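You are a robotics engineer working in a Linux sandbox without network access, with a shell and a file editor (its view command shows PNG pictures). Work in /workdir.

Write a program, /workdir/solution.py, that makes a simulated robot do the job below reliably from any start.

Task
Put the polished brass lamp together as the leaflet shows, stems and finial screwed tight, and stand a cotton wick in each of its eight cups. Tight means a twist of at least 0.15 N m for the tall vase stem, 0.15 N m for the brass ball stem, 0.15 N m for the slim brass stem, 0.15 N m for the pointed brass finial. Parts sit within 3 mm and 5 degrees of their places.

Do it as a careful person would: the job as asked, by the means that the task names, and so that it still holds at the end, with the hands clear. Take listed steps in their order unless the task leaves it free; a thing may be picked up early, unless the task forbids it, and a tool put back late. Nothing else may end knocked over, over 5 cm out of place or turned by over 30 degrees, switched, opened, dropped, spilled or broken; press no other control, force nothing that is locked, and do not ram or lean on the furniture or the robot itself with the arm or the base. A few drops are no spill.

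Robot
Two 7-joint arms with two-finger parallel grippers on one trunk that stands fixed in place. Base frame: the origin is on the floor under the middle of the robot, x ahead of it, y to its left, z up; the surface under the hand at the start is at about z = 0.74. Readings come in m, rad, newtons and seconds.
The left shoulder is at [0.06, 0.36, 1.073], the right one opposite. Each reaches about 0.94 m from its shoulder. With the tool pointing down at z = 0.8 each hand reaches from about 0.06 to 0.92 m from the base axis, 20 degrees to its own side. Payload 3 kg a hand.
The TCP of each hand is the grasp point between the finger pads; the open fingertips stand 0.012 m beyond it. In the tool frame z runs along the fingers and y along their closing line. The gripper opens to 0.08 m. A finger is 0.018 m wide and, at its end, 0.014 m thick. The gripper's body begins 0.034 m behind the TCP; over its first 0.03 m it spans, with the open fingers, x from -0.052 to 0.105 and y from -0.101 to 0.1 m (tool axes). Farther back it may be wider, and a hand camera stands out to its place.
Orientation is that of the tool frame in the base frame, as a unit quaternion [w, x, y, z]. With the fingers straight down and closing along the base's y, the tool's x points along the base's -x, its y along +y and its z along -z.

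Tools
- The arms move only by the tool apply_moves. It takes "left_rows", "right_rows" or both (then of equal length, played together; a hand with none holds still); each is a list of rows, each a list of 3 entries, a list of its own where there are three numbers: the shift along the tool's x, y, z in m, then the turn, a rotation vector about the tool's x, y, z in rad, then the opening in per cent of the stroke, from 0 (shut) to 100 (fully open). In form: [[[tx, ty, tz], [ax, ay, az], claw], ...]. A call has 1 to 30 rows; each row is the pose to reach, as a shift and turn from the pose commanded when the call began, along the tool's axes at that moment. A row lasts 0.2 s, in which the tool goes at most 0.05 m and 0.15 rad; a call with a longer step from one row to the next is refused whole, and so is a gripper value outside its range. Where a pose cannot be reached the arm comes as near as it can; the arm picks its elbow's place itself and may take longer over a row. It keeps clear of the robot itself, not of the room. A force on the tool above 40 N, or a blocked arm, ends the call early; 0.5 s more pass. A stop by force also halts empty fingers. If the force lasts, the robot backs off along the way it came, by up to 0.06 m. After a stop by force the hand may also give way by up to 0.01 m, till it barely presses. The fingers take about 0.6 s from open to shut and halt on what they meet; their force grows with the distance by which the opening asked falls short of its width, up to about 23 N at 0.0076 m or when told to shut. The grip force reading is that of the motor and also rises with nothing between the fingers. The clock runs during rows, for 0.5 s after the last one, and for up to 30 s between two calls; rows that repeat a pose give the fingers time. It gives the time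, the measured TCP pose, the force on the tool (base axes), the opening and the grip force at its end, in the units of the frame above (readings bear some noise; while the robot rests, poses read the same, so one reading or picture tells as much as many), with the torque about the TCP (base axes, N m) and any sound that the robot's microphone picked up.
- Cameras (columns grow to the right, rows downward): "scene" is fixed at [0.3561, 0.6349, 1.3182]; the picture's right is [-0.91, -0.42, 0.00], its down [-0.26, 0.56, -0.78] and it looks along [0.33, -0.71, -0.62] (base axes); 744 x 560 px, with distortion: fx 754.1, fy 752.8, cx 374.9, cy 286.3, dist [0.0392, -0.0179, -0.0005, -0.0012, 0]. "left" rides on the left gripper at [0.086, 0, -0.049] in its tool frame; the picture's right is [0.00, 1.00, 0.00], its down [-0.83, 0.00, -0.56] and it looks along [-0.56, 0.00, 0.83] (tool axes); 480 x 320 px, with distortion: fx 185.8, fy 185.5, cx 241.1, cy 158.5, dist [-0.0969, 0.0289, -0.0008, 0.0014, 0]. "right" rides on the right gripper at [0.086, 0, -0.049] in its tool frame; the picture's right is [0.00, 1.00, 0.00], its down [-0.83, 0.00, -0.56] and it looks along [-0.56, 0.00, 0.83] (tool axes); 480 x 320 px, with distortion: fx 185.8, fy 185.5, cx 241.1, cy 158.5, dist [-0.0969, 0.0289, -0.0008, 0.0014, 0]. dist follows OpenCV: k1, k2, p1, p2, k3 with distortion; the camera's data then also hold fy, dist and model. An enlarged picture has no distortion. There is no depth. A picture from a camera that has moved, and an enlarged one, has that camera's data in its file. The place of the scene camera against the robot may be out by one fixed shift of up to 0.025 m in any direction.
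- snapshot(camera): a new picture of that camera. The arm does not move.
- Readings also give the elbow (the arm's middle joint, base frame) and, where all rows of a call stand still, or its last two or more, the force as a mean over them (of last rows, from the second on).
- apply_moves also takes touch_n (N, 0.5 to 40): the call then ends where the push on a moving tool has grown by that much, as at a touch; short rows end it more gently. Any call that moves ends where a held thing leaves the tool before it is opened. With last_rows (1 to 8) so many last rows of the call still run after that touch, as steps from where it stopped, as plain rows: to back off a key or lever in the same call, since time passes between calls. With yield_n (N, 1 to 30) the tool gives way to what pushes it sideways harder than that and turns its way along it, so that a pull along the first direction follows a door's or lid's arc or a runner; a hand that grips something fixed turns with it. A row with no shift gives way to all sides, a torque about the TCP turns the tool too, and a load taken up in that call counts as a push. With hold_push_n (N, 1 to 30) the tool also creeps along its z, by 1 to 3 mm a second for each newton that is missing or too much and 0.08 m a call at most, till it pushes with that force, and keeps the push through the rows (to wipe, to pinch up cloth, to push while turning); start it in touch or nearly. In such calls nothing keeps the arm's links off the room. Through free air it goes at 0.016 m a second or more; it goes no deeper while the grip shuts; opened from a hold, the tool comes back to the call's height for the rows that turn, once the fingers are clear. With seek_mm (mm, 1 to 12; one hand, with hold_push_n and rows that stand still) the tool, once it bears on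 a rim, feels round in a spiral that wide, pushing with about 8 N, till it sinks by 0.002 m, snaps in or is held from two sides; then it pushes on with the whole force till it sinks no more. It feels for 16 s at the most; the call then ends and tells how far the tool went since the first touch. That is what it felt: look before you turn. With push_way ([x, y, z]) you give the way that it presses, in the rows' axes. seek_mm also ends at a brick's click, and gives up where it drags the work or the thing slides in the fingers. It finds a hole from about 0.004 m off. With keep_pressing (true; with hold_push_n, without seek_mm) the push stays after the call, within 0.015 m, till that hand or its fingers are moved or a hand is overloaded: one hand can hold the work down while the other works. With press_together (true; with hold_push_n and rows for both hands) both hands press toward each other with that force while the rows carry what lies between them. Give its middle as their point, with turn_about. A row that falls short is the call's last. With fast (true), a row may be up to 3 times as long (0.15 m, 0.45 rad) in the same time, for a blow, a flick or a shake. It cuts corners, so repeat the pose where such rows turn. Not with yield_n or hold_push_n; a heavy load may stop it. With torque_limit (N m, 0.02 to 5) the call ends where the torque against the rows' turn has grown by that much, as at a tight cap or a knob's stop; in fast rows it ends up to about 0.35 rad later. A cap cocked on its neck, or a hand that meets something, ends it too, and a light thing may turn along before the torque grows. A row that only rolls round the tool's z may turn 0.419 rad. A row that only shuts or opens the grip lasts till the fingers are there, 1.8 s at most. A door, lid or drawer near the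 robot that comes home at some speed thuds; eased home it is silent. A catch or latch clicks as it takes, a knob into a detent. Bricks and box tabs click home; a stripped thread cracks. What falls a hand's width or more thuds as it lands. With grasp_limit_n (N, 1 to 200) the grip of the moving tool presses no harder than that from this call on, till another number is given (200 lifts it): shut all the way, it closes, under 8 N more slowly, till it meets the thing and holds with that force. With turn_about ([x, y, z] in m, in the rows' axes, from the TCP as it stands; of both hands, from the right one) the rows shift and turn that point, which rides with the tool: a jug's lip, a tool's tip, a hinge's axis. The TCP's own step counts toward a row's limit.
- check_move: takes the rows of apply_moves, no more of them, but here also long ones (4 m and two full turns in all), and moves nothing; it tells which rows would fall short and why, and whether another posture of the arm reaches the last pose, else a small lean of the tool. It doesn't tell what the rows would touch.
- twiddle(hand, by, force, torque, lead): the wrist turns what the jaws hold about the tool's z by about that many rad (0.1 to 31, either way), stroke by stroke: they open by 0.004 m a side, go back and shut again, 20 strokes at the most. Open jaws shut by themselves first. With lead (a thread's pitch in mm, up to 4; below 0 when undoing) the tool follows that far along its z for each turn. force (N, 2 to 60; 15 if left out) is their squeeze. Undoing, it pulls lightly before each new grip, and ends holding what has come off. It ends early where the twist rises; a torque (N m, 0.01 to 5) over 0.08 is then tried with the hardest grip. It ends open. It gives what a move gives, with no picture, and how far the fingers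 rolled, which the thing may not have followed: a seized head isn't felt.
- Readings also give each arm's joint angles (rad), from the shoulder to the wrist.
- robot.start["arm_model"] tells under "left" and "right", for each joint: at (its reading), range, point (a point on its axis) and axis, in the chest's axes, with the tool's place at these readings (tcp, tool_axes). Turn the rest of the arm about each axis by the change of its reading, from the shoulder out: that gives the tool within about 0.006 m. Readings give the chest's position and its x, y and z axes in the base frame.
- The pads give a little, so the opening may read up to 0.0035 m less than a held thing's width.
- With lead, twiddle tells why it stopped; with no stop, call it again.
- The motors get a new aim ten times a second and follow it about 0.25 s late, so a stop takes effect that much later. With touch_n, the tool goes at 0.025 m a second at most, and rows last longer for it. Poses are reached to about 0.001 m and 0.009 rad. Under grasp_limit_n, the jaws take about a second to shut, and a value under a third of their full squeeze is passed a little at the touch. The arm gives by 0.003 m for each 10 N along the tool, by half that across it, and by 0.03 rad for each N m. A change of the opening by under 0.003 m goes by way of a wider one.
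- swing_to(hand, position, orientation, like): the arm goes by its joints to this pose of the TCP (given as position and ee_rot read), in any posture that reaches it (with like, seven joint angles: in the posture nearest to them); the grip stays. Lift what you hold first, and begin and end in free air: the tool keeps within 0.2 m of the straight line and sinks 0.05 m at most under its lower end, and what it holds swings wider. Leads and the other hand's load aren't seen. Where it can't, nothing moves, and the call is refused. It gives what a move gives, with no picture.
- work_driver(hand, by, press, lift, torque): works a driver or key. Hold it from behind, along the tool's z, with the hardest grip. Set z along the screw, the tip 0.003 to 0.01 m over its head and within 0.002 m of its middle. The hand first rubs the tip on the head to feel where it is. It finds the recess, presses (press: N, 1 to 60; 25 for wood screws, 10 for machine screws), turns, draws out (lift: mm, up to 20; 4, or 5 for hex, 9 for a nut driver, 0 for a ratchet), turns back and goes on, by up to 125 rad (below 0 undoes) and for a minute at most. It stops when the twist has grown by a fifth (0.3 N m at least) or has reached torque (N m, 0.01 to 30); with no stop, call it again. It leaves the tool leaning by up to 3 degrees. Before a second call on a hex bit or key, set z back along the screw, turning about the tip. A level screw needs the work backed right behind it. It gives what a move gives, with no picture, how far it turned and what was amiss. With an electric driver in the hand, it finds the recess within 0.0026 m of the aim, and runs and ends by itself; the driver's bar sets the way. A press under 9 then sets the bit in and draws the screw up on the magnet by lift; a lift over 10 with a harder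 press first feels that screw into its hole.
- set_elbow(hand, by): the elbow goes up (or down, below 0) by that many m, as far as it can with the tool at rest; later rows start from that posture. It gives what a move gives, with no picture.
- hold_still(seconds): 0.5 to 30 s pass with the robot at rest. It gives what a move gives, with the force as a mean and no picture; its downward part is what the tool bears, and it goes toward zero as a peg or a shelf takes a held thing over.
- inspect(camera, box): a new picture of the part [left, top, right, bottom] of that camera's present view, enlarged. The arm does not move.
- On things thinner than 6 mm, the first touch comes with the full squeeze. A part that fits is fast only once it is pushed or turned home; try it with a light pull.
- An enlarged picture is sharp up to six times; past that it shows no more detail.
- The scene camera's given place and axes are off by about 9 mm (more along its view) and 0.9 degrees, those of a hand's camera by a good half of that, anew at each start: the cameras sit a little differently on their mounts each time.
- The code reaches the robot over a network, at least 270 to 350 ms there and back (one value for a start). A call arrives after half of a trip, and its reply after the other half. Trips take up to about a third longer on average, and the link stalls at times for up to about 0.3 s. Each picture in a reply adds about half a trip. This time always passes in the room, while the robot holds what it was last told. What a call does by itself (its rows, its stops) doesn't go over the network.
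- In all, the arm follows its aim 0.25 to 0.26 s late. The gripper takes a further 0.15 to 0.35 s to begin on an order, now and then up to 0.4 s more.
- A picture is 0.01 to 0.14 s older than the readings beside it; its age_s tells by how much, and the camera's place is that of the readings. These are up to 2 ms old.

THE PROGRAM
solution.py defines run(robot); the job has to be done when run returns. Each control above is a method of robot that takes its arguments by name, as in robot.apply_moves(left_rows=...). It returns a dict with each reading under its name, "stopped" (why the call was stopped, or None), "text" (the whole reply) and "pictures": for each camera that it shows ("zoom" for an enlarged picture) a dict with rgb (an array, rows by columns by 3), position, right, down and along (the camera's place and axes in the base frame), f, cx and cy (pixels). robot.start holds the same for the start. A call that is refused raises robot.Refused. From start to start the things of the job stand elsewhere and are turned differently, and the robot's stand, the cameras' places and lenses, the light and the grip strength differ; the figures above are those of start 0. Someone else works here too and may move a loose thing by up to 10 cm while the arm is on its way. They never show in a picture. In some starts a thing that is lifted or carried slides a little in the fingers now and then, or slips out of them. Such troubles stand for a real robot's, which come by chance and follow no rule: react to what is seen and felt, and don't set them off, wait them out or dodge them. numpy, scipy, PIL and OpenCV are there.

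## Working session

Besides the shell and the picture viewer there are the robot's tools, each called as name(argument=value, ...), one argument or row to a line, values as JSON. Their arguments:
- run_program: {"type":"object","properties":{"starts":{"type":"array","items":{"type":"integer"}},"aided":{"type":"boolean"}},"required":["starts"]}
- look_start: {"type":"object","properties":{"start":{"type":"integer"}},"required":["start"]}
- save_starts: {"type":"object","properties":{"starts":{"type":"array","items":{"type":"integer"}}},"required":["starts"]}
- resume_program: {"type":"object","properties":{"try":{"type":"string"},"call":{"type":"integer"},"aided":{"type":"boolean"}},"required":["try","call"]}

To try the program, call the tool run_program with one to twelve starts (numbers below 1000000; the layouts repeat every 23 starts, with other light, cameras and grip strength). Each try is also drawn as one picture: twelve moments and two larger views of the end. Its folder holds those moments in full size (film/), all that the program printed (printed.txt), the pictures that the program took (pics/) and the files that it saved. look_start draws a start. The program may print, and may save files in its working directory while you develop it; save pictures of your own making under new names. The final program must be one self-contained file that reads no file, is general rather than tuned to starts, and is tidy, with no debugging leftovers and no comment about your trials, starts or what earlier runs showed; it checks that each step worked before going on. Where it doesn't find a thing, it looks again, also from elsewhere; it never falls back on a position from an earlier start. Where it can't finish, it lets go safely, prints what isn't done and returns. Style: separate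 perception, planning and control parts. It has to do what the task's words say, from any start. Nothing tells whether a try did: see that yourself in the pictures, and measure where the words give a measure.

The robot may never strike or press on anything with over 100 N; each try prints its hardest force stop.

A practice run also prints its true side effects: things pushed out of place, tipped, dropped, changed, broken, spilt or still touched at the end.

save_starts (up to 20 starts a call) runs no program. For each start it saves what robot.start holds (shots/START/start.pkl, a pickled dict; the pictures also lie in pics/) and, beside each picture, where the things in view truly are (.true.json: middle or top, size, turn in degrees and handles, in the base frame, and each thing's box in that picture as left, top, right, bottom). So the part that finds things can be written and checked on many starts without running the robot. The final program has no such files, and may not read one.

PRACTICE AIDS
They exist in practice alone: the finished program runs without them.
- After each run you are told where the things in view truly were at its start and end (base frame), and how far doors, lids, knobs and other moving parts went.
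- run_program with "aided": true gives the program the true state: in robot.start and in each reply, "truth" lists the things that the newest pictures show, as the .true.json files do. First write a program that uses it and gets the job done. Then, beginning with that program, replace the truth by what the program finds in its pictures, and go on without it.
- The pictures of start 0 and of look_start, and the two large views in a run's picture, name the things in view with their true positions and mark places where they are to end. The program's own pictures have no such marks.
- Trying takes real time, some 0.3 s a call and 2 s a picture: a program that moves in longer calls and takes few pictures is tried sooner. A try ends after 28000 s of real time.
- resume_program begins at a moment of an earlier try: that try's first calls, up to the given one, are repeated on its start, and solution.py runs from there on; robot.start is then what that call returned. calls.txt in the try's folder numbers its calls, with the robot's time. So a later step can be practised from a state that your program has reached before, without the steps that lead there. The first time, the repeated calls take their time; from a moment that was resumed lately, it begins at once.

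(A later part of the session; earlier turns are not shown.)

```bash
cd /workdir && cat src/d_find.py
```

```text
@dataclass
class Fingers:
    """The fingers and the palm of a gripper, as far as they hide things from its camera."""

    tool: Pose
    opening: float
    margin: float = 2.5 * MM

    def hides(self, points, eye):
        half = self.opening / 2
        boxes = [((-0.035, -0.1, -0.07), (0.024, 0.1, -0.036))]
        for side in (-1, 1):
            boxes.append(((-0.009, side * half, -0.012), (0.009, side * (half + 0.014), 0.012)))
            boxes.append(((-0.011, side * (half + 0.002), -0.04), (0.011, side * (half + 0.026), -0.01)))
        origin = self.tool.inward(eye)
        ways = self.tool.inward(points) - origin
        inverse = 1 / np.where(abs(ways) < 1e-9, 1e-9, ways)
        hidden = np.zeros(points.shape[:-1], bool)
        for corners in boxes:
            low = (np.min(corners, 0) - self.margin - origin) * inverse
            high = (np.max(corners, 0) + self.margin - origin) * inverse
            enter, leave = np.minimum(low, high).max(-1), np.maximum(low, high).min(-1)
            hidden |= (enter < leave) & (enter < 1) & (leave > 0)
        return hidden


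class Cover:
    """Things that hide the table in one picture."""

    def __init__(self, view, things):
        self.view = view
        mask = np.zeros(view.size[::-1], np.uint8)
        for thing in things:
            mask |= thing.model.silhouette(view)
        self.mask = cv2.dilate(mask, np.ones((3, 3), np.uint8))

    def hides(self, points, _eye):
        return sample(self.mask, self.view.project(points)) > 0


@dataclass(eq=False)
class Thing:
    """A part, and where it was last seen."""

    part: Part
    pose: Pose

    @property
    def model(self):
        return Model(self.part.solids, self.pose)

    @property
    def middle(self):
        return self.pose.outward(UP * self.part.height / 2)

    @property
    def ends(self):
        return self.pose.outward(np.outer((0, self.part.height), UP))

    @property
    def fallen(self):
        return self.pose.tilt > 0.3

    def floor_of(self, cup):
        return self.pose.outward(self.part.cups[cup])


AREA = np.array([[0.24, -0.70], [1.12, 0.70]])
CELL = 5 * MM


def area_grid(cell, height):
    """Points over the whole work area, one to a cell."""
    x, y = np.meshgrid(*(np.arange(low, high, cell) for low, high in AREA.T), indexing="ij")
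    return np.dstack([x, y, np.full_like(x, height)])


def vote(views, images, points):
    """Average what the pictures hold at these points. Steep and near views count most."""
    total, weight = np.zeros(points.shape[:-1]), np.full(points.shape[:-1], 1e-6)
    for view, image in zip(views, images):
        rays = view.pose.at - points
        share = view.shows(points) * unit(rays)[..., 2] ** 2
        total += share * sample(image, view.project(points))
        weight += share
    return total / np.maximum(weight, 0.6)


def match_silhouette(model, view, reach):
    """Slide a model's silhouette over the picture's brass. Gives how well it fits (up to 1) and the level shift there."""
    shape = model.silhouette(view)
    left, top, width, height = cv2.boundingRect(shape)
    if width < 3 or height < 3:
        return 0.0, np.zeros(3)
    scale = view.scale(model.pose.at)
    band, slack = int(max(3, 0.007 * scale)), int(max(1, reach * scale))
    border = band + slack
    shape = np.pad(shape[top:top + height, left:left + width], band)
    near = cv2.dilate(shape, cv2.getStructuringElement(cv2.MORPH_ELLIPSE, (2 * band + 1,) * 2)) - shape
    window = np.pad(view.brass, border, mode="edge")[top:top + height + 2 * border, left:left + width + 2 * border]
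    common, stray = (cv2.matchTemplate(window, t.astype(np.float32), cv2.TM_CCORR) for t in (shape, near))
    overlap = common / (shape.sum() + stray)
    row, column = np.unravel_index(overlap.argmax(), overlap.shape)
    middle = model.pose.outward(np.mean([solid.at + UP * solid.height * 0.3 for solid in model.solids], axis=0))
    found = view.onto_level(view.project(middle) + (column - slack, row - slack), middle[2])
    return float(overlap.max()), found - middle


def postures(part, spot, fallen):
    """The poses that a part may have on this spot: a dish in all its turns, and lying down if it may have fallen."""
    yaws = np.linspace(0, 2 * np.pi / len(part.cups), 9)[:-1] if part.cups else [0.0]
    poses = [upright(*spot, yaw) for yaw in yaws]
    if fallen and part.balance:
        poses += [part.lying(spot, heading, 1.68) for heading in np.arange(16) * np.pi / 8]
    return poses


def best_match(part, poses, views, reach):
    """Match a brass part to pictures, near each of these poses. Gives the best fit and the pose that goes with it."""
    results = []
    for pose in poses:
        overlaps, shifts = zip(*(match_silhouette(Model(part.solids, pose), view, reach) for view in views))
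        results.append((np.mean(overlaps), pose.shifted(np.median(shifts, axis=0))))
    return max(results, key=lambda result: result[0])


def clearest(views, point, count, border=18):
    """The views that show this point largest."""
    around = point + np.array([[0, 0, 0], [0, 0, 0.05], [0.02, 0, 0], [-0.02, 0, 0], [0, 0.02, 0], [0, -0.02, 0]])
    showing = [view for view in views if view.shows(around, border).all()]
    return sorted(showing, key=lambda view: np.linalg.norm(view.pose.at - point))[:count]


def brass_spots(views):
    """Places on the table where the pictures agree that something of brass stands, and the areas there."""
    cell = 4 * MM
    grid = area_grid(cell, TABLE_Z + 8 * MM)
    agreed = vote(views, [view.brass for view in views], grid)
    labels, count = ndimage.label(ndimage.binary_opening(agreed > 0.72, np.ones((3, 3))))
    spots = [on_table(grid[labels == label].mean(0)) for label in range(1, count + 1)]
    return list(zip(spots, np.bincount(labels.ravel())[1:] * cell ** 2))


def guess_brass(views, parts, fallen=False):
    """For each brass spot, list the things that it may be, each with how well it fits, the best first."""
    guesses = []
    for spot, area in brass_spots(views):
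        chosen, options = clearest(views, spot, 5), []
        for part in parts:
            if chosen and 0.2 < area / (np.pi * part.solids[0].radius ** 2) < (8 if fallen else 4):
                poses = postures(part, spot, fallen)
                matches = [best_match(part, group, chosen, 0.025) for group in ([poses] if part.cups else zip(poses))]
                options += [(overlap, Thing(part, pose)) for overlap, pose in matches]
        options = sorted((option for option in options if option[0] > 0.35), key=lambda option: -option[0])
        if options:
            guesses.append(options)
    return guesses


def share_out(guesses, least):
    """Give each part to one spot at most, so that all fit best together. Gives the fits and the things."""
    parts = list(dict.fromkeys(thing.part for options in guesses for _, thing in options))
    scores, things = np.zeros((len(guesses), len(parts))), {}
    for i, options in enumerate(guesses):
        for score, thing in sorted(options, key=lambda option: option[0]):
            pair = i, parts.index(thing.part)
            scores[pair], things[pair] = score, thing
    return [(scores[pair], things[pair]) for pair in zip(*linear_sum_assignment(-scores)) if scores[pair] > least]


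def slide_edges(model, view, reach, others=()):
    """Slide a model's limb over the picture's edges. Gives the level shift at which they match best."""
    points, normals, limb = model.edges(view, others)
    if limb.sum() < 10:
        return np.zeros(3)
    every = 1 + limb.sum() // 120
    points, normals = model.pose.outward(points[limb][::every]), normals[limb][::every]
    middle = points.mean(0)
    shrink = min(1.0, 1 / (0.8 * MM * view.scale(middle)))
    features = cv2.resize(view.features, None, fx=shrink, fy=shrink, interpolation=cv2.INTER_AREA)
    slack = int(reach * view.scale(middle) * shrink) + 1
    slopes = np.pad(slopes_of(features), [(slack + 1,) * 2] * 2 + [(0, 0)] * 2)
    corners = ((view.project(points) + 0.5) * shrink + 1).astype(int)
    score = sum(squareness(slopes[row:row + 2 * slack + 1, column:column + 2 * slack + 1], normal, 0.02)
                for (column, row), normal in zip(corners, normals.astype(np.float32)))
    row, column = np.unravel_index(cv2.GaussianBlur(score, (0, 0), 1).argmax(), score.shape)
    return view.onto_level(view.project(middle) + np.array([column - slack, row - slack]) / shrink, middle[2]) - middle


def looks_right(model, part, view, others=()):
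    """The share of a part's surface in view that has the colour of its kind, brass or cotton."""
    rows, columns = np.nonzero(cv2.erode(model.silhouette(view), np.ones((5, 5), np.uint8)))
    every = 1 + len(rows) // 300
    pixels = np.c_[columns[::every], rows[::every]].astype(float)
    if len(pixels) < 5:
        return 0.0
    depth = np.linalg.norm(model.pose.outward(UP * part.height / 2) - view.pose.at)
    points = view.pose.at + view.rays(pixels) * depth
    seen = view.shows(points)
    for other in others:
        seen &= ~other.hides(points, view.pose.at)
    brass = sample(view.brass, pixels[seen])
    if part is WICK:
        paleness = view.colours().min(-1)
        pale = sample(paleness, pixels[seen]) > min(0.9 * np.quantile(paleness, 0.3), 50)
        return float(((1 - brass) * pale).sum() / max(seen.sum(), 5))
    return float(brass.sum() / max(seen.sum(), 5))


def fit_rims(model, view, reach, turns, others=()):
    """Fit a dish. A rim's two edges are easily taken for each other, so all small shifts are tried in these turns."""
    points, normals, _ = model.edges(view, others)
    if len(points) < 10:
        return model.pose, 0.0
    every = 1 + len(points) // 200
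    steps = np.linspace(-reach, reach, 1 + 2 * round(reach / (0.6 * MM)))
    shifts = np.array([(x, y, 0) for x in steps for y in steps])
    shrink = min(1.0, 1 / (0.45 * MM * view.scale(model.pose.outward(points.mean(0)))))
    slopes = slopes_of(cv2.resize(view.features, None, fx=shrink, fy=shrink, interpolation=cv2.INTER_AREA))
    options = []
    for angle in turns:
        pose = nudged(model.pose, np.r_[0, 0, 0, UP * angle])
        pixels = (view.project(pose.outward(points[::every]) + shifts[:, None]) + 0.5) * shrink - 0.5
        found = sample(slopes.reshape(*slopes.shape[:2], 4), pixels).reshape(len(shifts), -1, 2, 2)
        scores = squareness(found, normals[::every], 0.01).sum(1)
        options.append((scores.max(), pose.shifted(shifts[scores.argmax()])))
    start = Model(model.solids, max(options, key=lambda option: option[0])[1])
    return fit(start, [view], SLIDING if len(turns) > 1 else SLIDING[:2] * 0.3, 1.2 * MM, others)


def locate(thing, view, reach, others=()):
    """Find a thing that is within reach of its pose. Gives its pose and how well the picture bears it out."""
    part = thing.part
    starts = [thing.pose, thing.pose.shifted(slide_edges(thing.model, view, reach, others))]
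    if part is not WICK:
        turned = postures(part, thing.pose.at, False)
        if thing.fallen:
            turned = [nudged(thing.pose, np.r_[0, 0, 0, UP * yaw], part.balance) for yaw in np.arange(-3, 4) * 0.1]
        starts.append(best_match(part, turned, [view], reach)[1])
    results = []
    for start in starts:
        pose, support = fit(Model(part.solids, start), [view], SLIDING, 2.5 * MM, others, part.balance)
        results.append((pose, support, min(1.0, looks_right(Model(part.solids, pose), part, view, others) / 0.6)))
    pose, support, colour = max(results, key=lambda result: result[1] * result[2])
    if part.cups:
        pose, support = fit_rims(Model(part.solids, pose), view, 4 * MM, np.arange(-12, 13) * 0.013, others)
    return pose, support * colour


def enough(part):
    """The least support by which a part counts as seen. A dish's model lacks the spouts, and a wick's is very plain."""
    return 0.38 if part.cups else 0.5 if part is WICK else 0.45


def triangulate(thing, views, others=()):
    """Fit a thing to pictures from several places, with its height free, and its tilt too if it has fallen."""
    ray = thing.middle - views[-1].pose.at
    tilts = (0.0, -0.2, 0.2) if thing.fallen else (0.0,)
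    results = []
    for rise, tilt in itertools.product((0.0, -4 * MM, 4 * MM), tilts):
        step = np.r_[ray * rise / ray[2], unit(np.cross(UP, thing.pose.axes[:, 2])) * tilt]
        start = Model(thing.part.solids, nudged(thing.pose, step, thing.part.balance))
        results.append(fit(start, views, TUMBLING if thing.fallen else STANDING, 2 * MM, others, thing.part.balance))
        if results[-1][1] > 0.85:
            break
    pose = max(results, key=lambda result: result[1])[0]
    rise = pose.at[2] - thing.pose.at[2]
    return pose.shifted(-ray * rise / ray[2]) if abs(rise) < 2 * MM and not thing.fallen else pose


def cup_floor(dish, cup, view, reach, others=()):
    """Where a picture shows the middle of a cup's floor."""
    pose, support = fit_rims(dish.model, view, reach, [0.0], others)
    return replace(dish, pose=pose if support > 0.4 else dish.pose).floor_of(cup)


def lean_of(thing, view, others=()):
    """How far a picture shows a thing to lean."""
    return fit(thing.model, [view], TUMBLING[[0, 1, 3, 4]], 2 * MM, others, thing.part.balance)[0].tilt


def recognise(thing, view, others=()):
    """Tell how surely an enlarged picture shows this thing about where it is thought to be, and where it is."""
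    pose, support = locate(thing, view, 0.012, others)
    if thing.part is not WICK:
        support *= 0.5 + 0.8 * Trace(view, Model(thing.part.solids, pose), MM, others).detail(pose)
    return support, Thing(thing.part, pose)


def covered(place, things):
    """Tell whether one of these things stands on this place of the table."""
    return any(apart(place, thing.pose.at) < thing.part.solids[0].radius + 6 * MM
               for thing in things if thing.pose.at[2] < TABLE_Z + 0.02)


def refit_held(thing, tool, view, loose=False):
    """Fit a part that may have slid down between the fingers. Gives its pose and the support now and before.

    A brass part may also have swung a little, and a loose hold, on a wick's thin end, may let it lean any way.
    """
    x, y, _ = tool.axes.T
    down, still = unit(y * y[2] - UP), np.zeros(3)
    pivot = np.clip(thing.pose.inward(tool.at)[2], 0, thing.part.height)
    good = 0.8 if thing.part is WICK else 0.5

    def search(turns, freedom):
        best = thing.pose, 0.0
        for rotation, slide in itertools.product(turns, (0, 4 * MM, 8 * MM, 0.014)):
            if best[1] < good:
                start = Model(thing.part.solids, nudged(thing.pose, np.r_[down * slide, rotation], pivot))
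                best = max(best, fit(start, [view], freedom, 2.5 * MM, pivot=pivot), key=lambda result: result[1])
        return best

    sliding = [[*down * 2 * MM, *still], [*y * 0.3 * MM, *still]]
    pose, support = search([still], sliding)
    if support < good and (loose or thing.part is not WICK):
        swings, leans = ((0, -0.2, 0.2, -0.45, 0.45), (0, -0.3, 0.3)) if loose else ((0, -0.12, 0.12), (0,))
        swinging = [[*np.cross(y, down) * MM, *still], [*still, *y * 0.08], [*still, *x * (0.1 if loose else 0.01)]]
        swung = search([y * swing + x * lean for swing in swings for lean in leans], sliding + swinging)
        if swung[1] > max(support + 0.1, 0.75 if loose else 0.6):
            pose, support = swung
    return pose, support, Trace(view, thing.model, MM).support(thing.pose)


def pale_spots(dish, view, others):
    """Places in a dish where a picture shows a patch that is pale and not brass, the largest first."""
    inside = cv2.erode(dish.model.silhouette(view), np.ones((3, 3), np.uint8)) > Cover(view, others).mask
    paleness = view.colours(1).min(-1)
    pale = inside & (view.brass < 0.3) & (paleness > np.quantile(paleness[inside], 0.6) if inside.any() else False)
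    labels = ndimage.label(ndimage.binary_opening(pale, np.ones((3, 3))))[0]
    areas = np.bincount(labels.ravel())[1:] / view.scale(dish.pose.at) ** 2
    spots = []
    for label in np.argsort(-areas)[:3]:
        if areas[label] > (8 * MM) ** 2:
            pixel = np.argwhere(labels == label + 1).mean(0)[::-1]
            spots.append(view.onto_level(pixel, dish.pose.at[2] + 0.022) - UP * 0.01)
    return spots


def bright_table(views):
    """For each cell of the work area, the share of pictures in which it is much brighter than the table."""
    grid = area_grid(CELL, TABLE_Z)
    middle = grid[20:120, 60:220].reshape(-1, 3)
    images = []
    for view in views:
        grey = view.colours(1).mean(2)
        table = sample(grey, view.project(middle[view.shows(middle)]))
        images.append((grey > 1.8 * np.quantile(table if len(table) else grey, 0.35) + 10).astype(np.float32))
    return vote(views, images, grid)
```

```bash
cd /workdir && cat src/p_scout.py
```

```text
class Scout:
    """Takes the hands' cameras round the table and keeps the bench up to date. One hand rests while the other works."""

    def __init__(self, hands, bench):
        self.hands, self.bench = hands, bench

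    def rest(self, hand):
        if np.linalg.norm(hand.aim.at - hand.arm.rest.at) > 0.01:
            hand.travel(hand.arm.rest, self.bench.space([hand.load]))

    def call(self, arm):
        """Send the other hand to its rest, and give this arm's hand."""
        for hand in self.hands.values():
            if hand.arm is not arm:
                self.rest(hand)
        return self.hands[arm.side]

    def open_stops(self, stops):
        """Those pairs of an arm and a tool pose at which there is room for the hand and its load."""
        def free(arm, pose):
            hand = self.hands[arm.side]
            load = load_balls(hand.load.part, hand.held) if hand.load else None
            return self.bench.space([hand.load]).room(arm, [pose], FULL_OPENING, load)[0] > 0.01

        return [(arm, pose) for arm, pose in stops if arm.ease([pose])[0] > 0.006 and free(arm, pose)]

    def go_to(self, arm, pose):
        """Bring a camera to a tool pose. Gives the hand, or None if there is no way."""
        hand = self.call(arm)
        hand.opening = hand.opening if hand.load else FULL_OPENING
        try:
            hand.travel(pose, self.bench.space([hand.load]))
        except NoWay:
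            return None
        return hand

    def visit(self, stops):
        """Go to each of these pairs of an arm and a tool pose that can be got to, and yield the hand there."""
        return filter(None, itertools.starmap(self.go_to, self.open_stops(stops)))

    def sweep(self, stops):
        return [hand.look() for hand in self.visit(stops)]

    def calibrate_from_afar(self, things):
        """Learn the cameras' mounts from enlarged pictures of the largest parts."""
        marks = sorted((thing for thing in things if thing.part not in (COLLAR, RING)),
                       key=lambda thing: -thing.part.radius)
        sightings = []
        for hand in self.visit([(arm, pose) for arm in list(ARMS.values())[::-1] for pose in calibration_posts(arm)]):
            view = hand.preview()
            seen = [mark for mark in marks if clearest([view], mark.pose.at, 1, 30)
                    and np.linalg.norm(mark.pose.at - view.pose.at) < 0.56]
            sightings += [(hand.zoom_on([mark], 0.02), mark) for mark in seen[:2]]
        calibrate(sightings)

    def examine(self, guesses, stops):
        """Take an enlarged picture of each spot from the post that shows it best, and test what it may be."""
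        space, stops = self.bench.space(), self.open_stops(stops)
        previews = [self.hands[arm.side].preview(pose) for arm, pose in stops]
        rounds = {}
        for things in guesses if stops else ():
            costs = [np.linalg.norm(view.pose.at - things[0].middle)
                     + 30 * max(0.012 - space.sees(view.pose.at, things[0]), 0)
                     + (not clearest([view], things[0].pose.at, 1)) for view in previews]
            rounds.setdefault(int(np.argmin(costs)), []).append(things)
        results = []
        for number in sorted(rounds):
            hand = self.go_to(*stops[number])
            for things in rounds[number] if hand else ():
                view = hand.zoom_on(things, 0.02)
                results.append([recognise(thing, view, self.bench.hiding(thing)) for thing in things])
        return results

    def examine_wicks(self, spots, stops, fallen):
        """Add those of the missing wicks to the bench that are at these spots."""
        count = self.bench.missing.count(WICK)
        guesses = [[Thing(WICK, pose) for pose in postures(WICK, spot, fallen)] for spot in spots]
        known = [thing for thing in self.bench.things if thing.part is WICK]
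        self.bench.loose += surest_wicks(self.examine(guesses, stops), known)[:count]

    def search(self, stops, fallen, views=None):
        """Look from these posts for the missing parts, on the table where no known thing stands."""
        bench, views = self.bench, views or self.sweep(stops)
        for view in views:
            view.blockers += [*bench.clutter.boards, Cover(view, bench.things)]

        def allowed(spot):
            return not covered(spot, bench.things) and all(board.distance(spot) > 0 for board in bench.clutter.boards)

        kinds = [part for part in BRASS_PARTS if part in bench.missing]
        guesses = [[thing for score, thing in options[:20 if fallen else 3] if score > options[0][0] - 0.2]
                   for options in guess_brass(views, kinds, fallen) if allowed(options[0][1].pose.at)]
        bench.loose += [thing for _, thing in share_out(self.examine(guesses, stops), 0.45)]
        count = bench.missing.count(WICK)
        spots = wick_spots(views, allowed, 0.15 if fallen else 0.4) if count else []
        spots = [bench.clutter.ground(spot) for spot in spots]
        for batch in (spots[:count], spots[count:count + 6]):
            if WICK in bench.missing:
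                self.examine_wicks(batch, stops, fallen)

    def search_dishes(self):
        """Look for missing wicks in the dishes, which they may have fallen into."""
        for dish in [thing for thing in self.bench.things if thing.part.cups]:
            for stop in self.bench.vantages(dish, 3):
                for hand in self.visit([stop] * (WICK in self.bench.missing)):
                    others = [thing for thing in self.bench.things if thing.part is WICK]
                    self.examine_wicks(pale_spots(dish, hand.zoom_on([dish], 0.01), others), [stop], True)

    def search_on(self, place, fallen):
        """Look for the missing parts from the posts near a place, and then from others till all are found."""
        near = sorted(self.open_stops(all_posts()), key=lambda stop: apart(stop[1].at, place))[:8]
        self.search(sorted(near, key=lambda stop: stop[0].side), fallen)
        for yaw, offset in ((-0.7, 0.05), (0.7, -0.03)):
            if self.bench.missing:
                self.search(all_posts(yaw, offset), fallen)
            if WICK in self.bench.missing and yaw < 0:
                self.search_dishes()

    def survey(self):
        """Calibrate the cameras, map the clutter and find all parts."""
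        bench, stops = self.bench, all_posts()
        for hand in self.hands.values():
            hand.move(Pose(on_table(hand.aim.at) + UP * (hand.arm.rest.at[2] - TABLE_Z), hand.aim.axes))
        views = self.sweep(stops)
        for hand in self.hands.values():
            hand.camera.learn_grey([view for view in views if view.camera is hand.camera])
        self.calibrate_from_afar([thing for _, thing in share_out(guess_brass(views, BRASS_PARTS), 0.5)])
        points, brightness = stereo_points(views), bright_table(views)
        bench.clutter = Clutter.mapped(points[points[:, 2] > TABLE_Z + 0.115], brightness, [])
        self.search(stops, False, views)
        for yaw, offset in ((-0.7, 0.05), (0.7, -0.03)):
            if bench.missing:
                self.search(all_posts(yaw, offset), False)
        if FOOT in bench.missing:
            raise Trouble("the lamp foot was not found")
        bench.clutter = Clutter.mapped(points, brightness, bench.loose)
        bench.extent = np.array([thing.pose.at[:2] for thing in bench.loose])
        bench.lamp.parts = [thing for thing in bench.loose if thing.part is FOOT]
        bench.forget(bench.lamp.parts[0])

    def confirm(self, thing):
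        """Look at a thing from up to two sides. Tells whether it is about where it was thought to be, and notes where."""
        may_have_fallen = thing.part.balance and thing not in self.bench.lamp.parts
        for hand in self.visit(self.bench.vantages(thing, 2)):
            pose, support = locate(thing, hand.zoom_on([thing], 0.025), 0.02, self.bench.hiding(thing))
            note("confirm", thing, pose, support)
            if support > enough(thing.part) + (0.2 if may_have_fallen else 0.08):
                self.bench.place(thing, pose)
                return True
        return False

    def find_lamp(self):
        """Find the lamp anew, from high above. It is the largest brass thing that is not known to be something else."""
        bench, foot = self.bench, self.bench.lamp.parts[0]
        views = self.sweep([(arm, pose.shifted(UP * 0.07)) for arm, pose in all_posts()])
        for view in views:
            view.blockers += [*bench.clutter.boards, Cover(view, bench.loose)]
        for spot, _ in sorted(brass_spots(views), key=lambda found: -found[1])[:3]:
            nearest = sorted(views, key=lambda view: apart(view.pose.at, spot))[:5]
            bench.place(foot, best_match(FOOT, [Pose(spot)], nearest, 0.03)[1])
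            if self.confirm(foot) or self.confirm(bench.lamp.stem):
                return
        raise Hopeless("the lamp was not found again")

    def find_on_stud(self, thing):
        """See whether the lamp's next part has dropped onto the stud. If it has, it counts as put on."""
        bench, lamp, before = self.bench, self.bench.lamp, thing.pose
        if thing.part is not lamp.next_part or apart(before.at, lamp.seat) > 0.06:
            return False
        thing.pose = upright(*lamp.perch(thing.part), before.yaw)
        sightings = [locate(thing, hand.zoom_on([thing], 0.01), 3 * MM, bench.hiding(thing))
                     for hand in self.visit(bench.vantages(thing, 2))]
        note("stud", *itertools.chain(*sightings))
        if sightings and all(support > enough(thing.part) and apart(pose.at, lamp.seat) < 4 * MM
                             for pose, support in sightings):
            bench.put_on(thing, sightings[-1][0].yaw)
            return True
        thing.pose = before
        return False

    def find_again(self, thing):
        """Find a thing that is not where it was. What is thought to be on the lamp stays so unless it turns up elsewhere."""
        bench, lamp = self.bench, self.bench.lamp
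        if thing in lamp.parts:
            self.find_lamp()
        if thing is lamp.parts[0] or self.find_on_stud(thing) or self.confirm(thing) or thing in lamp.parts[:-1]:
            return
        before = Lamp(list(lamp.parts), dict(lamp.wicks))
        lamp.parts = [other for other in lamp.parts if other is not thing]
        bench.forget(thing)
        count = bench.missing.count(thing.part)
        self.search_on(thing.pose.at, True)
        if bench.missing.count(thing.part) == count:
            lamp.parts, lamp.wicks = before.parts, before.wicks
```

```bash
cd /workdir && cat src/j_plan.py
```

```text
ARMS = {side: Arm(side) for side in SIDES}
YAWS = np.radians(np.arange(0, 360, 10))
HOVER = 0.11
NEAREST = 0.42


@dataclass
class Lamp:
    """The parts that are together so far, from the foot up, the wick in each filled cup, and which parts are tight."""

    parts: list
    wicks: dict = field(default_factory=dict)
    tight: set = field(default_factory=set)

    @property
    def things(self):
        return self.parts + list(self.wicks.values())

    @property
    def seat(self):
        """Where the next part is to rest."""
        return self.parts[-1].pose.outward(UP * self.parts[-1].part.seat)

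    @property
    def next_part(self):
        return BRASS_PARTS[len(self.parts)] if len(self.parts) < len(BRASS_PARTS) else None

    @property
    def stem(self):
        """The part whose stud stands out at the top."""
        return next(thing for thing in self.parts[::-1] if thing.part is FOOT or thing.part.lead)

    @property
    def tip(self):
        return self.stem.ends[1]

    def perch(self, part):
        """Where the next part comes to rest when it is let down over the stud: on the seat, or on its thread."""
        return self.seat + UP * part.turns * part.lead * MM

    @property
    def twist(self):
        """By how much a cup of the upper dish misses being over one of the lower."""
        return wrap(self.dishes[-1].pose.yaw - self.dishes[0].pose.yaw, 2 * np.pi / 15)

    @property
    def turns_left(self):
        """How many turns the top part is from its seat."""
        below, top = self.parts[-2:]
        return (top.pose.at[2] - below.pose.at[2] - below.part.seat) / (top.part.lead * MM)

    @property
    def dishes(self):
        return [thing for thing in self.parts if thing.part.cups]

    @property
    def empty_cups(self):
        """The cups that are due a wick, each as a dish and a number. The upper ones wait for the finial."""
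        dishes = self.dishes if self.parts[-1].part is FINIAL else self.dishes[:1]
        return [(dish, cup) for dish in dishes for cup in range(len(dish.part.cups)) if (dish, cup) not in self.wicks]

    def place(self, thing, pose):
        """Take over where one of the parts was seen. The whole lamp shifts with it, and wicks turn with their dish."""
        shift = (pose.at - thing.pose.at) * (1, 1, 0)
        if thing.part.cups:
            slip = wrap(pose.yaw - thing.pose.yaw, 2 * np.pi / len(thing.part.cups))
            thing.pose = upright(*thing.pose.at, thing.pose.yaw + slip)
        for other in self.parts:
            other.pose = other.pose.shifted(shift)
        for (dish, cup), wick in self.wicks.items():
            wick.pose = Pose(dish.floor_of(cup))

    def grown(self, count):
        """The lamp as it will be with so many parts."""
        lamp = Lamp(list(self.parts), dict(self.wicks))
        for part in BRASS_PARTS[len(lamp.parts):count]:
            lamp.parts.append(Thing(part, Pose(lamp.seat)))
        return lamp


@dataclass
class Spot:
    """A place where a part is taken or left: what is round it, and how the hand may work there.

    The yaws are turns about the part's own axis. Shunned are tool poses that have gone wrong before.
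    """

    pose: Pose
    space: Space
    shunned: list
    lift: float = HOVER
    yaws: np.ndarray = field(default_factory=lambda: YAWS)
    most_pitch: float = np.pi
    most_lean: float = 0.0
    twiddled: bool = False


@dataclass
class Hold:
    """A way to have a part between the fingers: its pose in the tool's frame before they shut, and after."""

    before: Pose
    after: Pose
    width: float
    pitch: float
    cost: float

    @property
    def gap(self):
        """The opening with which the fingers pass down beside the part."""
        return min(self.width + 0.014, FULL_OPENING)

    @property
    def thin(self):
        return self.width < 0.01


@dataclass
class Grasp:
    """A way to take a part: by which arm, with which hold, at which tool pose, and from how far above it."""

    arm: Arm
    hold: Hold
    pose: Pose
    lift: float
    cost: float


def hold_on(height, pad, pitch, roll=0.0):
    """A part's pose in the tool's frame, when the point at this height of its axis is at this place on the pads."""
    axes = hand_axes(0, pitch, roll)
    return Pose(UP * height - axes @ pad, axes).inverse()


@cache
def usual_holds(part):
    """Holds on a part that stands. From above, the fingertips are as low at any pitch. Flat holds reach farther."""
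    holds = []
    for pitch in (0.0, 0.2, -0.2, 0.4, -0.4, 0.55, -0.6, 0.7, -0.75, 0.85, -0.9, -1.05, -1.2, -1.35):
        rise = 0.012 * (np.cos(pitch) - 1) + 0.009 * abs(np.sin(pitch)) if abs(pitch) < 1 else -3 * MM
        pose = hold_on(part.grip_height + rise, np.zeros(3), pitch)
        holds.append(Hold(pose, pose, part.grip_width, pitch, 1.2 * abs(pitch)))
    return holds


@cache
def tip_holds():
    """Holds on a wick's thin end, for cramped places. The wick straightens up between rolled fingers as they shut."""
    pad = UP * 7 * MM
    holds = [Hold(hold_on(0.028, pad, pitch, roll), hold_on(0.028, pad, pitch), 6 * MM, pitch,
                  1.0 + 0.4 * abs(pitch) + 0.4 * abs(roll))
             for pitch in (0.0, 0.15, -0.15, 0.3, -0.3, -0.5, -0.75, -1.0) for roll in (0.0, 0.3, -0.3, 0.5, -0.5)]
    return sorted(holds, key=lambda hold: hold.cost)


@cache
def side_holds(part):
    """Holds across a part that lies, from which the hand can stand it up."""
    holds = []
    for height, extra in [(part.balance + 3 * MM, 0.0)] + [(0.026, 0.5)] * (part is WICK):
        width = part.width_between(height - 7 * MM, height + 7 * MM)
        for pitch, side, depth in itertools.product((0.8, 0.95, 1.1, 1.25, 1.4, 1.57), (1, -1), (4 * MM, 8 * MM)):
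            pose = hold_on(height, UP * depth, side * pitch)
            if (distance_from([Thing(part, pose)], GRIPPER_BALLS[:, :3]) - GRIPPER_BALLS[:, 3]).min() > 6 * MM:
                holds.append(Hold(pose, pose, width, side * pitch, extra + 30 * depth))
    return sorted(holds, key=lambda hold: hold.cost)


def stance(arm, spot, held, gap):
    """The best tool pose at which a part that is held so is on this spot, and its cost, which may be endless."""
    poses = [spot.pose @ Pose(np.zeros(3), axes) @ held.inverse() for axes in turn(np.outer(spot.yaws, UP))]
    lifts = np.linspace(0, spot.lift, 2 + int(spot.lift / 0.035))
    spare = np.min([arm.ease([pose.shifted(UP * lift) for pose in poses]) for lift in lifts[[0, -1]]], axis=0)
    for lift in lifts:
        left = np.flatnonzero(spare > 0)
        if len(left):
            spare[left] = np.minimum(spare[left], spot.space.room(arm, [poses[i].shifted(UP * lift) for i in left], gap))
    if spot.twiddled:
        spare = ndimage.minimum_filter1d(spare, 11, mode="wrap")
    turned = np.array([wrap(Pose(pose.at, pose.axes @ FINGERS_DOWN).yaw - arm.bearing(pose.at)) for pose in poses])
    tightness = 40 * np.maximum(0.02 - spare, 0) + 150 * np.maximum(2 * spot.space.give - spare, 0)
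    costs = np.where(spare > 0, tightness + 0.08 * abs(turned), np.inf)
    at, axes = stacked(poses)
    sight_room = spot.space.sight_room(at + axes @ EYE + UP * 0.036, spot.pose.at + UP * 0.018) - spot.space.give
    costs += 20 * np.clip(0.008 - sight_room, 0, 0.016)
    for other, pose in spot.shunned:
        if other is arm:
            alike = np.linalg.norm(at - pose.at, axis=1) / 0.03 + np.linalg.norm(axes - pose.axes, axis=(1, 2)) / 0.8
            costs += np.maximum(1 - alike, 0)
    return costs.min() + 0.3 * apart(spot.pose.at, arm.shoulder), poses[costs.argmin()]


def footing(arm, part, spot, held, gap):
    """Like a stance, but where the hand can't get low enough, the part may be left leaning to rock upright.

    Gives the cost, the tool pose and the hold that an upright part in its place would have.
    """
    for lean in np.arange(0, spot.most_lean + 1e-6, 0.09):
        axes = turn([0, lean * np.sign(held.axes[0, 2]), 0]) @ held.axes
        meant = Pose(held.at - axes[:, 2] * part.base_radius * np.sin(lean), axes)
        cost, pose = stance(arm, spot, meant, gap)
        if cost < np.inf:
            return cost + 4 * lean, pose, meant
    return np.inf, None, None


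def find_grasp(part, source, target=None, holds=None):
    """The best way to take a part from one spot so that the same grip sets it on another, or None."""
    best = None
    for hold, arm in itertools.product(holds or usual_holds(part), ARMS.values()):
        if (best and best.cost < hold.cost + 0.4) or (target and abs(hold.pitch) > target.most_pitch):
            continue
        cost, pose = stance(arm, source, hold.before, hold.gap)
        cost += hold.cost
        if target and cost < (best.cost if best else np.inf):
            cost += footing(arm, part, target, hold.after, hold.gap)[0]
        if cost < (best.cost if best else np.inf):
            best = Grasp(arm, hold, pose, source.lift, cost)
    return best


@dataclass
class Bench:
    """All that is known of the table, and the choices that follow from it.

    The extent is where the parts stood at first. Taken are places that seemed free and were not.
    """

    clutter: Clutter
    loose: list = field(default_factory=list)
    lamp: Lamp = field(default_factory=lambda: Lamp([]))
    extent: np.ndarray = None
    shunned: list = field(default_factory=list)
    taken: list = field(default_factory=list)

    @property
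    def things(self):
        return self.loose + self.lamp.things

    @property
    def missing(self):
        """The parts of which it is not known where they are."""
        parts = list(ALL_PARTS)
        for thing in self.things:
            parts.remove(thing.part)
        return parts

    def forget(self, thing):
        self.loose = [other for other in self.loose if other is not thing]
        self.lamp.wicks = {cup: wick for cup, wick in self.lamp.wicks.items() if wick is not thing}

    def place(self, thing, pose):
        """Take over where a thing was seen."""
        if thing in self.lamp.parts:
            self.lamp.place(thing, pose)
        else:
            thing.pose = pose

    def put_on(self, thing, yaw):
        """Note that a part has gone over the lamp's stud."""
        thing.pose = upright(*self.lamp.perch(thing.part), yaw)
        self.forget(thing)
        self.lamp.parts.append(thing)

    def space(self, without=(), snug=()):
        return Space(self.clutter, [thing for thing in self.things if thing not in (*without, *snug)], tuple(snug))

    def hiding(self, thing):
        """What may hide a thing from a hand's camera."""
        return [other.model for other in self.things
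                if other is not thing and apart(other.middle, thing.middle) < other.part.radius + 0.07
                and other.ends[:, 2].max() > thing.pose.at[2] + 3 * MM] + list(self.clutter.boards)

    def spot_of(self, thing):
        """The spot where a thing is. A dish is taken with the camera between two cups, what lies with level fingers."""
        under = [dish for dish in self.things
                 if any(np.linalg.norm(dish.floor_of(cup) - thing.pose.at) < 0.02 for cup in range(len(dish.part.cups)))]
        spot = Spot(thing.pose, self.space(snug=[thing, *under]), self.shunned, 0.06 if under else HOVER)
        if thing.fallen:
            spot.yaws = np.arctan2(thing.pose.axes[2, 1], thing.pose.axes[2, 0]) + np.array([0, np.pi])
        elif thing.part.cups:
            sector = 2 * np.pi / len(thing.part.cups)
            spot.yaws = YAWS[abs(wrap(YAWS, sector)) < sector / 2 - 0.43]
        return spot

    def spot_for(self, thing, base):
        """The spot on the table where a thing would stand at this base."""
        part = thing.part
        return Spot(Pose(base), self.space([thing], [Thing(part, Pose(base))]), self.shunned,
                    0.05 if part is FOOT else HOVER,
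                    most_lean=0.72 * np.arctan2(part.base_radius, part.balance) if part.balance else 0.0)

    def seat_for(self, thing):
        """The spot on the lamp's top for its next part. A cup of the upper dish goes over one of the lower."""
        seat, part = self.lamp.seat, thing.part
        space = self.space([thing], [self.lamp.parts[-1], self.lamp.stem, Thing(part, Pose(seat))])
        yaws = self.lamp.dishes[0].pose.yaw + np.arange(15) * 2 * np.pi / 15 if part is DISH3 else YAWS
        return Spot(Pose(seat), space, self.shunned, self.lamp.tip[2] - seat[2] + 0.04, yaws, 0.0,
                    twiddled=bool(part.lead))

    def screwing_grasp(self, arm):
        """The way for an arm to turn the lamp's top part. Its cost may be endless."""
        top, hold = self.lamp.parts[-1], usual_holds(self.lamp.parts[-1].part)[0]
        spot = Spot(top.pose, self.space(snug=self.lamp.parts[-3:]), self.shunned, 0.05, twiddled=True)
        cost, pose = stance(arm, spot, hold.before, hold.gap)
        return Grasp(arm, hold, pose, spot.lift, cost)

    def cup_for(self, thing, dish, cup):
        """The spot for a wick in one of a dish's cups."""
        pose = Pose(dish.floor_of(cup))
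        return Spot(pose, self.space([thing], [dish, Thing(WICK, pose)]), self.shunned, 0.05, most_pitch=0.8)

    def ahead(self, part, lamp):
        """The bench as it will be when this part's turn comes, if the lamp is built where this one stands."""
        count = len(BRASS_PARTS) if part is WICK else BRASS_PARTS.index(part)
        gone = BRASS_PARTS[:BRASS_PARTS.index(SLIM) if part is WICK else count]
        return replace(self, loose=[thing for thing in self.loose if thing.part not in gone], lamp=lamp.grown(count))

    def handy(self, thing, lamp, base=None):
        """Tell whether one easy grip will bring a thing to the lamp, from where it is or from this base."""
        later = self.ahead(thing.part, lamp)
        source = later.spot_of(thing) if base is None else later.spot_for(thing, base)
        if source.pose.tilt > 0.3 or apart(source.pose.at, lamp.seat) < FOOT.radius + thing.part.radius + 0.012:
            return False
        grasp = find_grasp(thing.part, source)
        if grasp is None or grasp.cost > (1.3 if base is None else 0.9):
            return False
        targets = ([later.cup_for(thing, later.lamp.dishes[1], cup) for cup in range(len(DISH3.cups))]
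                   if thing.part is WICK else [later.seat_for(thing)])
        return sum(find_grasp(thing.part, source, target) is not None for target in targets) > len(targets) / 2

    def bare_places(self, radius):
        """Places among the lamp's parts where the table is bare of clutter within this radius."""
        places = area_grid(0.01, TABLE_Z).reshape(-1, 3)
        hull = Delaunay(np.r_[self.extent, np.minimum(self.extent, (NEAREST, np.inf))])
        places = places[hull.find_simplex(places[:, :2]) >= 0]
        for place in self.taken:
            places = places[apart(places, place) > radius + 0.06]
        return places[self.clutter.bare_within(places) > radius + 0.012]

    def choose_site(self):
        """Where to build the lamp: within both arms' reach, clear of the clutter and near to where the foot is."""
        foot = self.lamp.parts[0].pose.at
        places = np.r_[[foot], self.bare_places(FOOT.radius)]
        reach = np.max([apart(places, arm.shoulder) for arm in ARMS.values()], axis=0)
        headroom = np.min([self.clutter.distance(places + UP * height) for height in (0.13, 0.2, 0.28)], axis=0)
        excess = np.maximum([reach - 0.695, abs(places[:, 1]) - 0.09, 0.5 - places[:, 0], 0.125 - headroom], 0).sum(0)
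        cost = 8 * apart(places, foot) + 80 * excess
        cost[1:] += 1.5
        for thing in self.loose:
            in_the_way = apart(places, thing.pose.at) < FOOT.radius + thing.part.radius + 0.014
            shaded = np.full(len(places), thing.part not in BRASS_PARTS[:6])
            for arm in ARMS.values():
                wrist = thing.pose.at + 0.09 * unit(on_table(arm.shoulder) - thing.pose.at)
                if apart(thing.pose.at, arm.shoulder) < 0.78:
                    shaded &= np.minimum(apart(places, thing.pose.at), apart(places, wrist) - 0.04) < 0.14
            cost += np.maximum(in_the_way * (3 if thing.part.cups else 1.2), shaded)
        return places[cost.argmin()]

    def parking_places(self, thing, site, arms=tuple(ARMS.values())):
        """Free places to stand a thing on, off the lamp's site and within these arms' reach, the nearest first."""
        places = self.bare_places(thing.part.radius + 0.01)
        for other in self.loose + self.lamp.parts[:1]:
            if other is not thing:
                radius = other.part.height / 2 if other.fallen else other.part.radius
                places = places[apart(places, other.middle) > thing.part.radius + radius + 0.03]
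        reach = np.min([apart(places, arm.shoulder) for arm in arms], axis=0)
        cost = apart(places, thing.pose.at) + 4 * np.maximum(reach - 0.68, 0)
        if thing.part is not FOOT:
            cost += 4 * np.maximum(0.22 - apart(places, site), 0)
        chosen = []
        for place in places[np.argsort(cost)]:
            if len(chosen) < 30 and all(apart(place, other) > 0.04 for other in chosen):
                chosen.append(place)
        return chosen

    def ways_to_lift(self, thing, give=0.0):
        """The spot where a thing is, and those of its holds with which it can be taken there, the easiest first."""
        source = self.spot_of(thing)
        source.space.give = give
        holds = side_holds(thing.part) if thing.fallen else usual_holds(thing.part)
        grasp = find_grasp(thing.part, source, holds=holds)
        if not thing.fallen:
            if grasp and grasp.cost < 1.8:
                return source, holds
            holds = holds + tip_holds() * (thing.part is WICK)
            source.yaws = np.r_[source.yaws, source.yaws + np.radians(5)]
        grasps = sorted(filter(None, (find_grasp(thing.part, source, holds=[hold]) for hold in holds)),
                        key=lambda grasp: grasp.cost)
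        return source, [grasp.hold for grasp in grasps if thing.fallen or grasp.cost < grasps[0].cost + 0.4]

    def plan_shift(self, thing, site, suits, give=0.0):
        """A grasp and a spot that bring a thing to a place that suits, or None."""
        source, holds = self.ways_to_lift(thing, give)
        for place in self.parking_places(thing, site) if holds else ():
            target = self.spot_for(thing, place)
            grasp = find_grasp(thing.part, source, target, holds)
            if grasp and suits(place):
                return grasp, target
        return None

    def blockers(self, thing):
        """The fewest of a thing's nearest neighbours that have to go so that it can be taken."""
        near = sorted((other for other in self.loose if other is not thing and apart(other.middle, thing.middle) < 0.2),
                      key=lambda other: apart(other.middle, thing.middle) - other.part.radius)
        for gone in [[other] for other in near[:3]] + [near[:2], near[:4]]:
            if gone and replace(self, loose=[other for other in self.loose if other not in gone]).ways_to_lift(thing)[1]:
                return gone
        return []

    def vantages(self, thing, count):
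        """Pairs of an arm and a tool pose from which a thing shows well, each from another side."""
        space, options = self.space(), []
        for arm, offset in itertools.product(ARMS.values(), ((-0.03, 0.13), (0.06, 0.16), (-0.14, 0.13), (-0.17, 0.06))):
            poses = [Pose(thing.middle - axes @ (offset[0], 0, offset[1]), axes) for axes in map(hand_axes, YAWS[::3])]
            for pose, ease, room in zip(poses, arm.ease(poses), space.room(arm, poses, FULL_OPENING)):
                if ease > 0.01 and room > 0.015:
                    eye = pose.outward(EYE)
                    cost = 30 * max(0.012 - space.sees(eye, thing), 0) + np.linalg.norm(eye - thing.middle)
                    options.append((cost + 0.1 * apart(pose.at, arm.shoulder), eye, arm, pose))
        chosen = []
        for _, eye, arm, pose in sorted(options, key=lambda option: option[0]):
            if len(chosen) < count and all(np.linalg.norm(eye - other.outward(EYE)) > 0.12 for _, other in chosen):
                chosen.append((arm, pose))
        return chosen


def posts(arm, yaw=0.0, offset=0.0):
    """Tool poses from which one hand looks over its half of the table."""
    poses = []
    for row, x in enumerate((0.42, 0.55, 0.68, 0.79)):
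        for y in (0.12, 0.3, 0.48)[::-1 if row % 2 == 0 else 1]:
            poses.append(Pose(np.array([x + offset, arm.sign * (y - offset), 1.08]), hand_axes(yaw * arm.sign)))
    return [pose for pose, ease in zip(poses, arm.ease(poses)) if ease > 0.006]


def all_posts(yaw=0.0, offset=0.0):
    return [(arm, pose) for arm in ARMS.values() for pose in posts(arm, yaw, offset)]


def calibration_posts(arm):
    """Tool poses above all clutter that differ much in their turn, so that a camera's mount shows."""
    tour = ((0.5, 0.25, 0.0, 0.4), (0.62, 0.2, -1.3, 0.0), (0.62, 0.12, -1.3, 0.35), (0.58, 0.06, 0.0, 0.0),
            (0.62, 0.0, 1.2, 0.0), (0.62, 0.1, 0.3, -0.35))
    return [Pose(np.array([x, arm.sign * y, 1.08]), hand_axes(arm.sign * yaw, pitch)) for x, y, yaw, pitch in tour]
```

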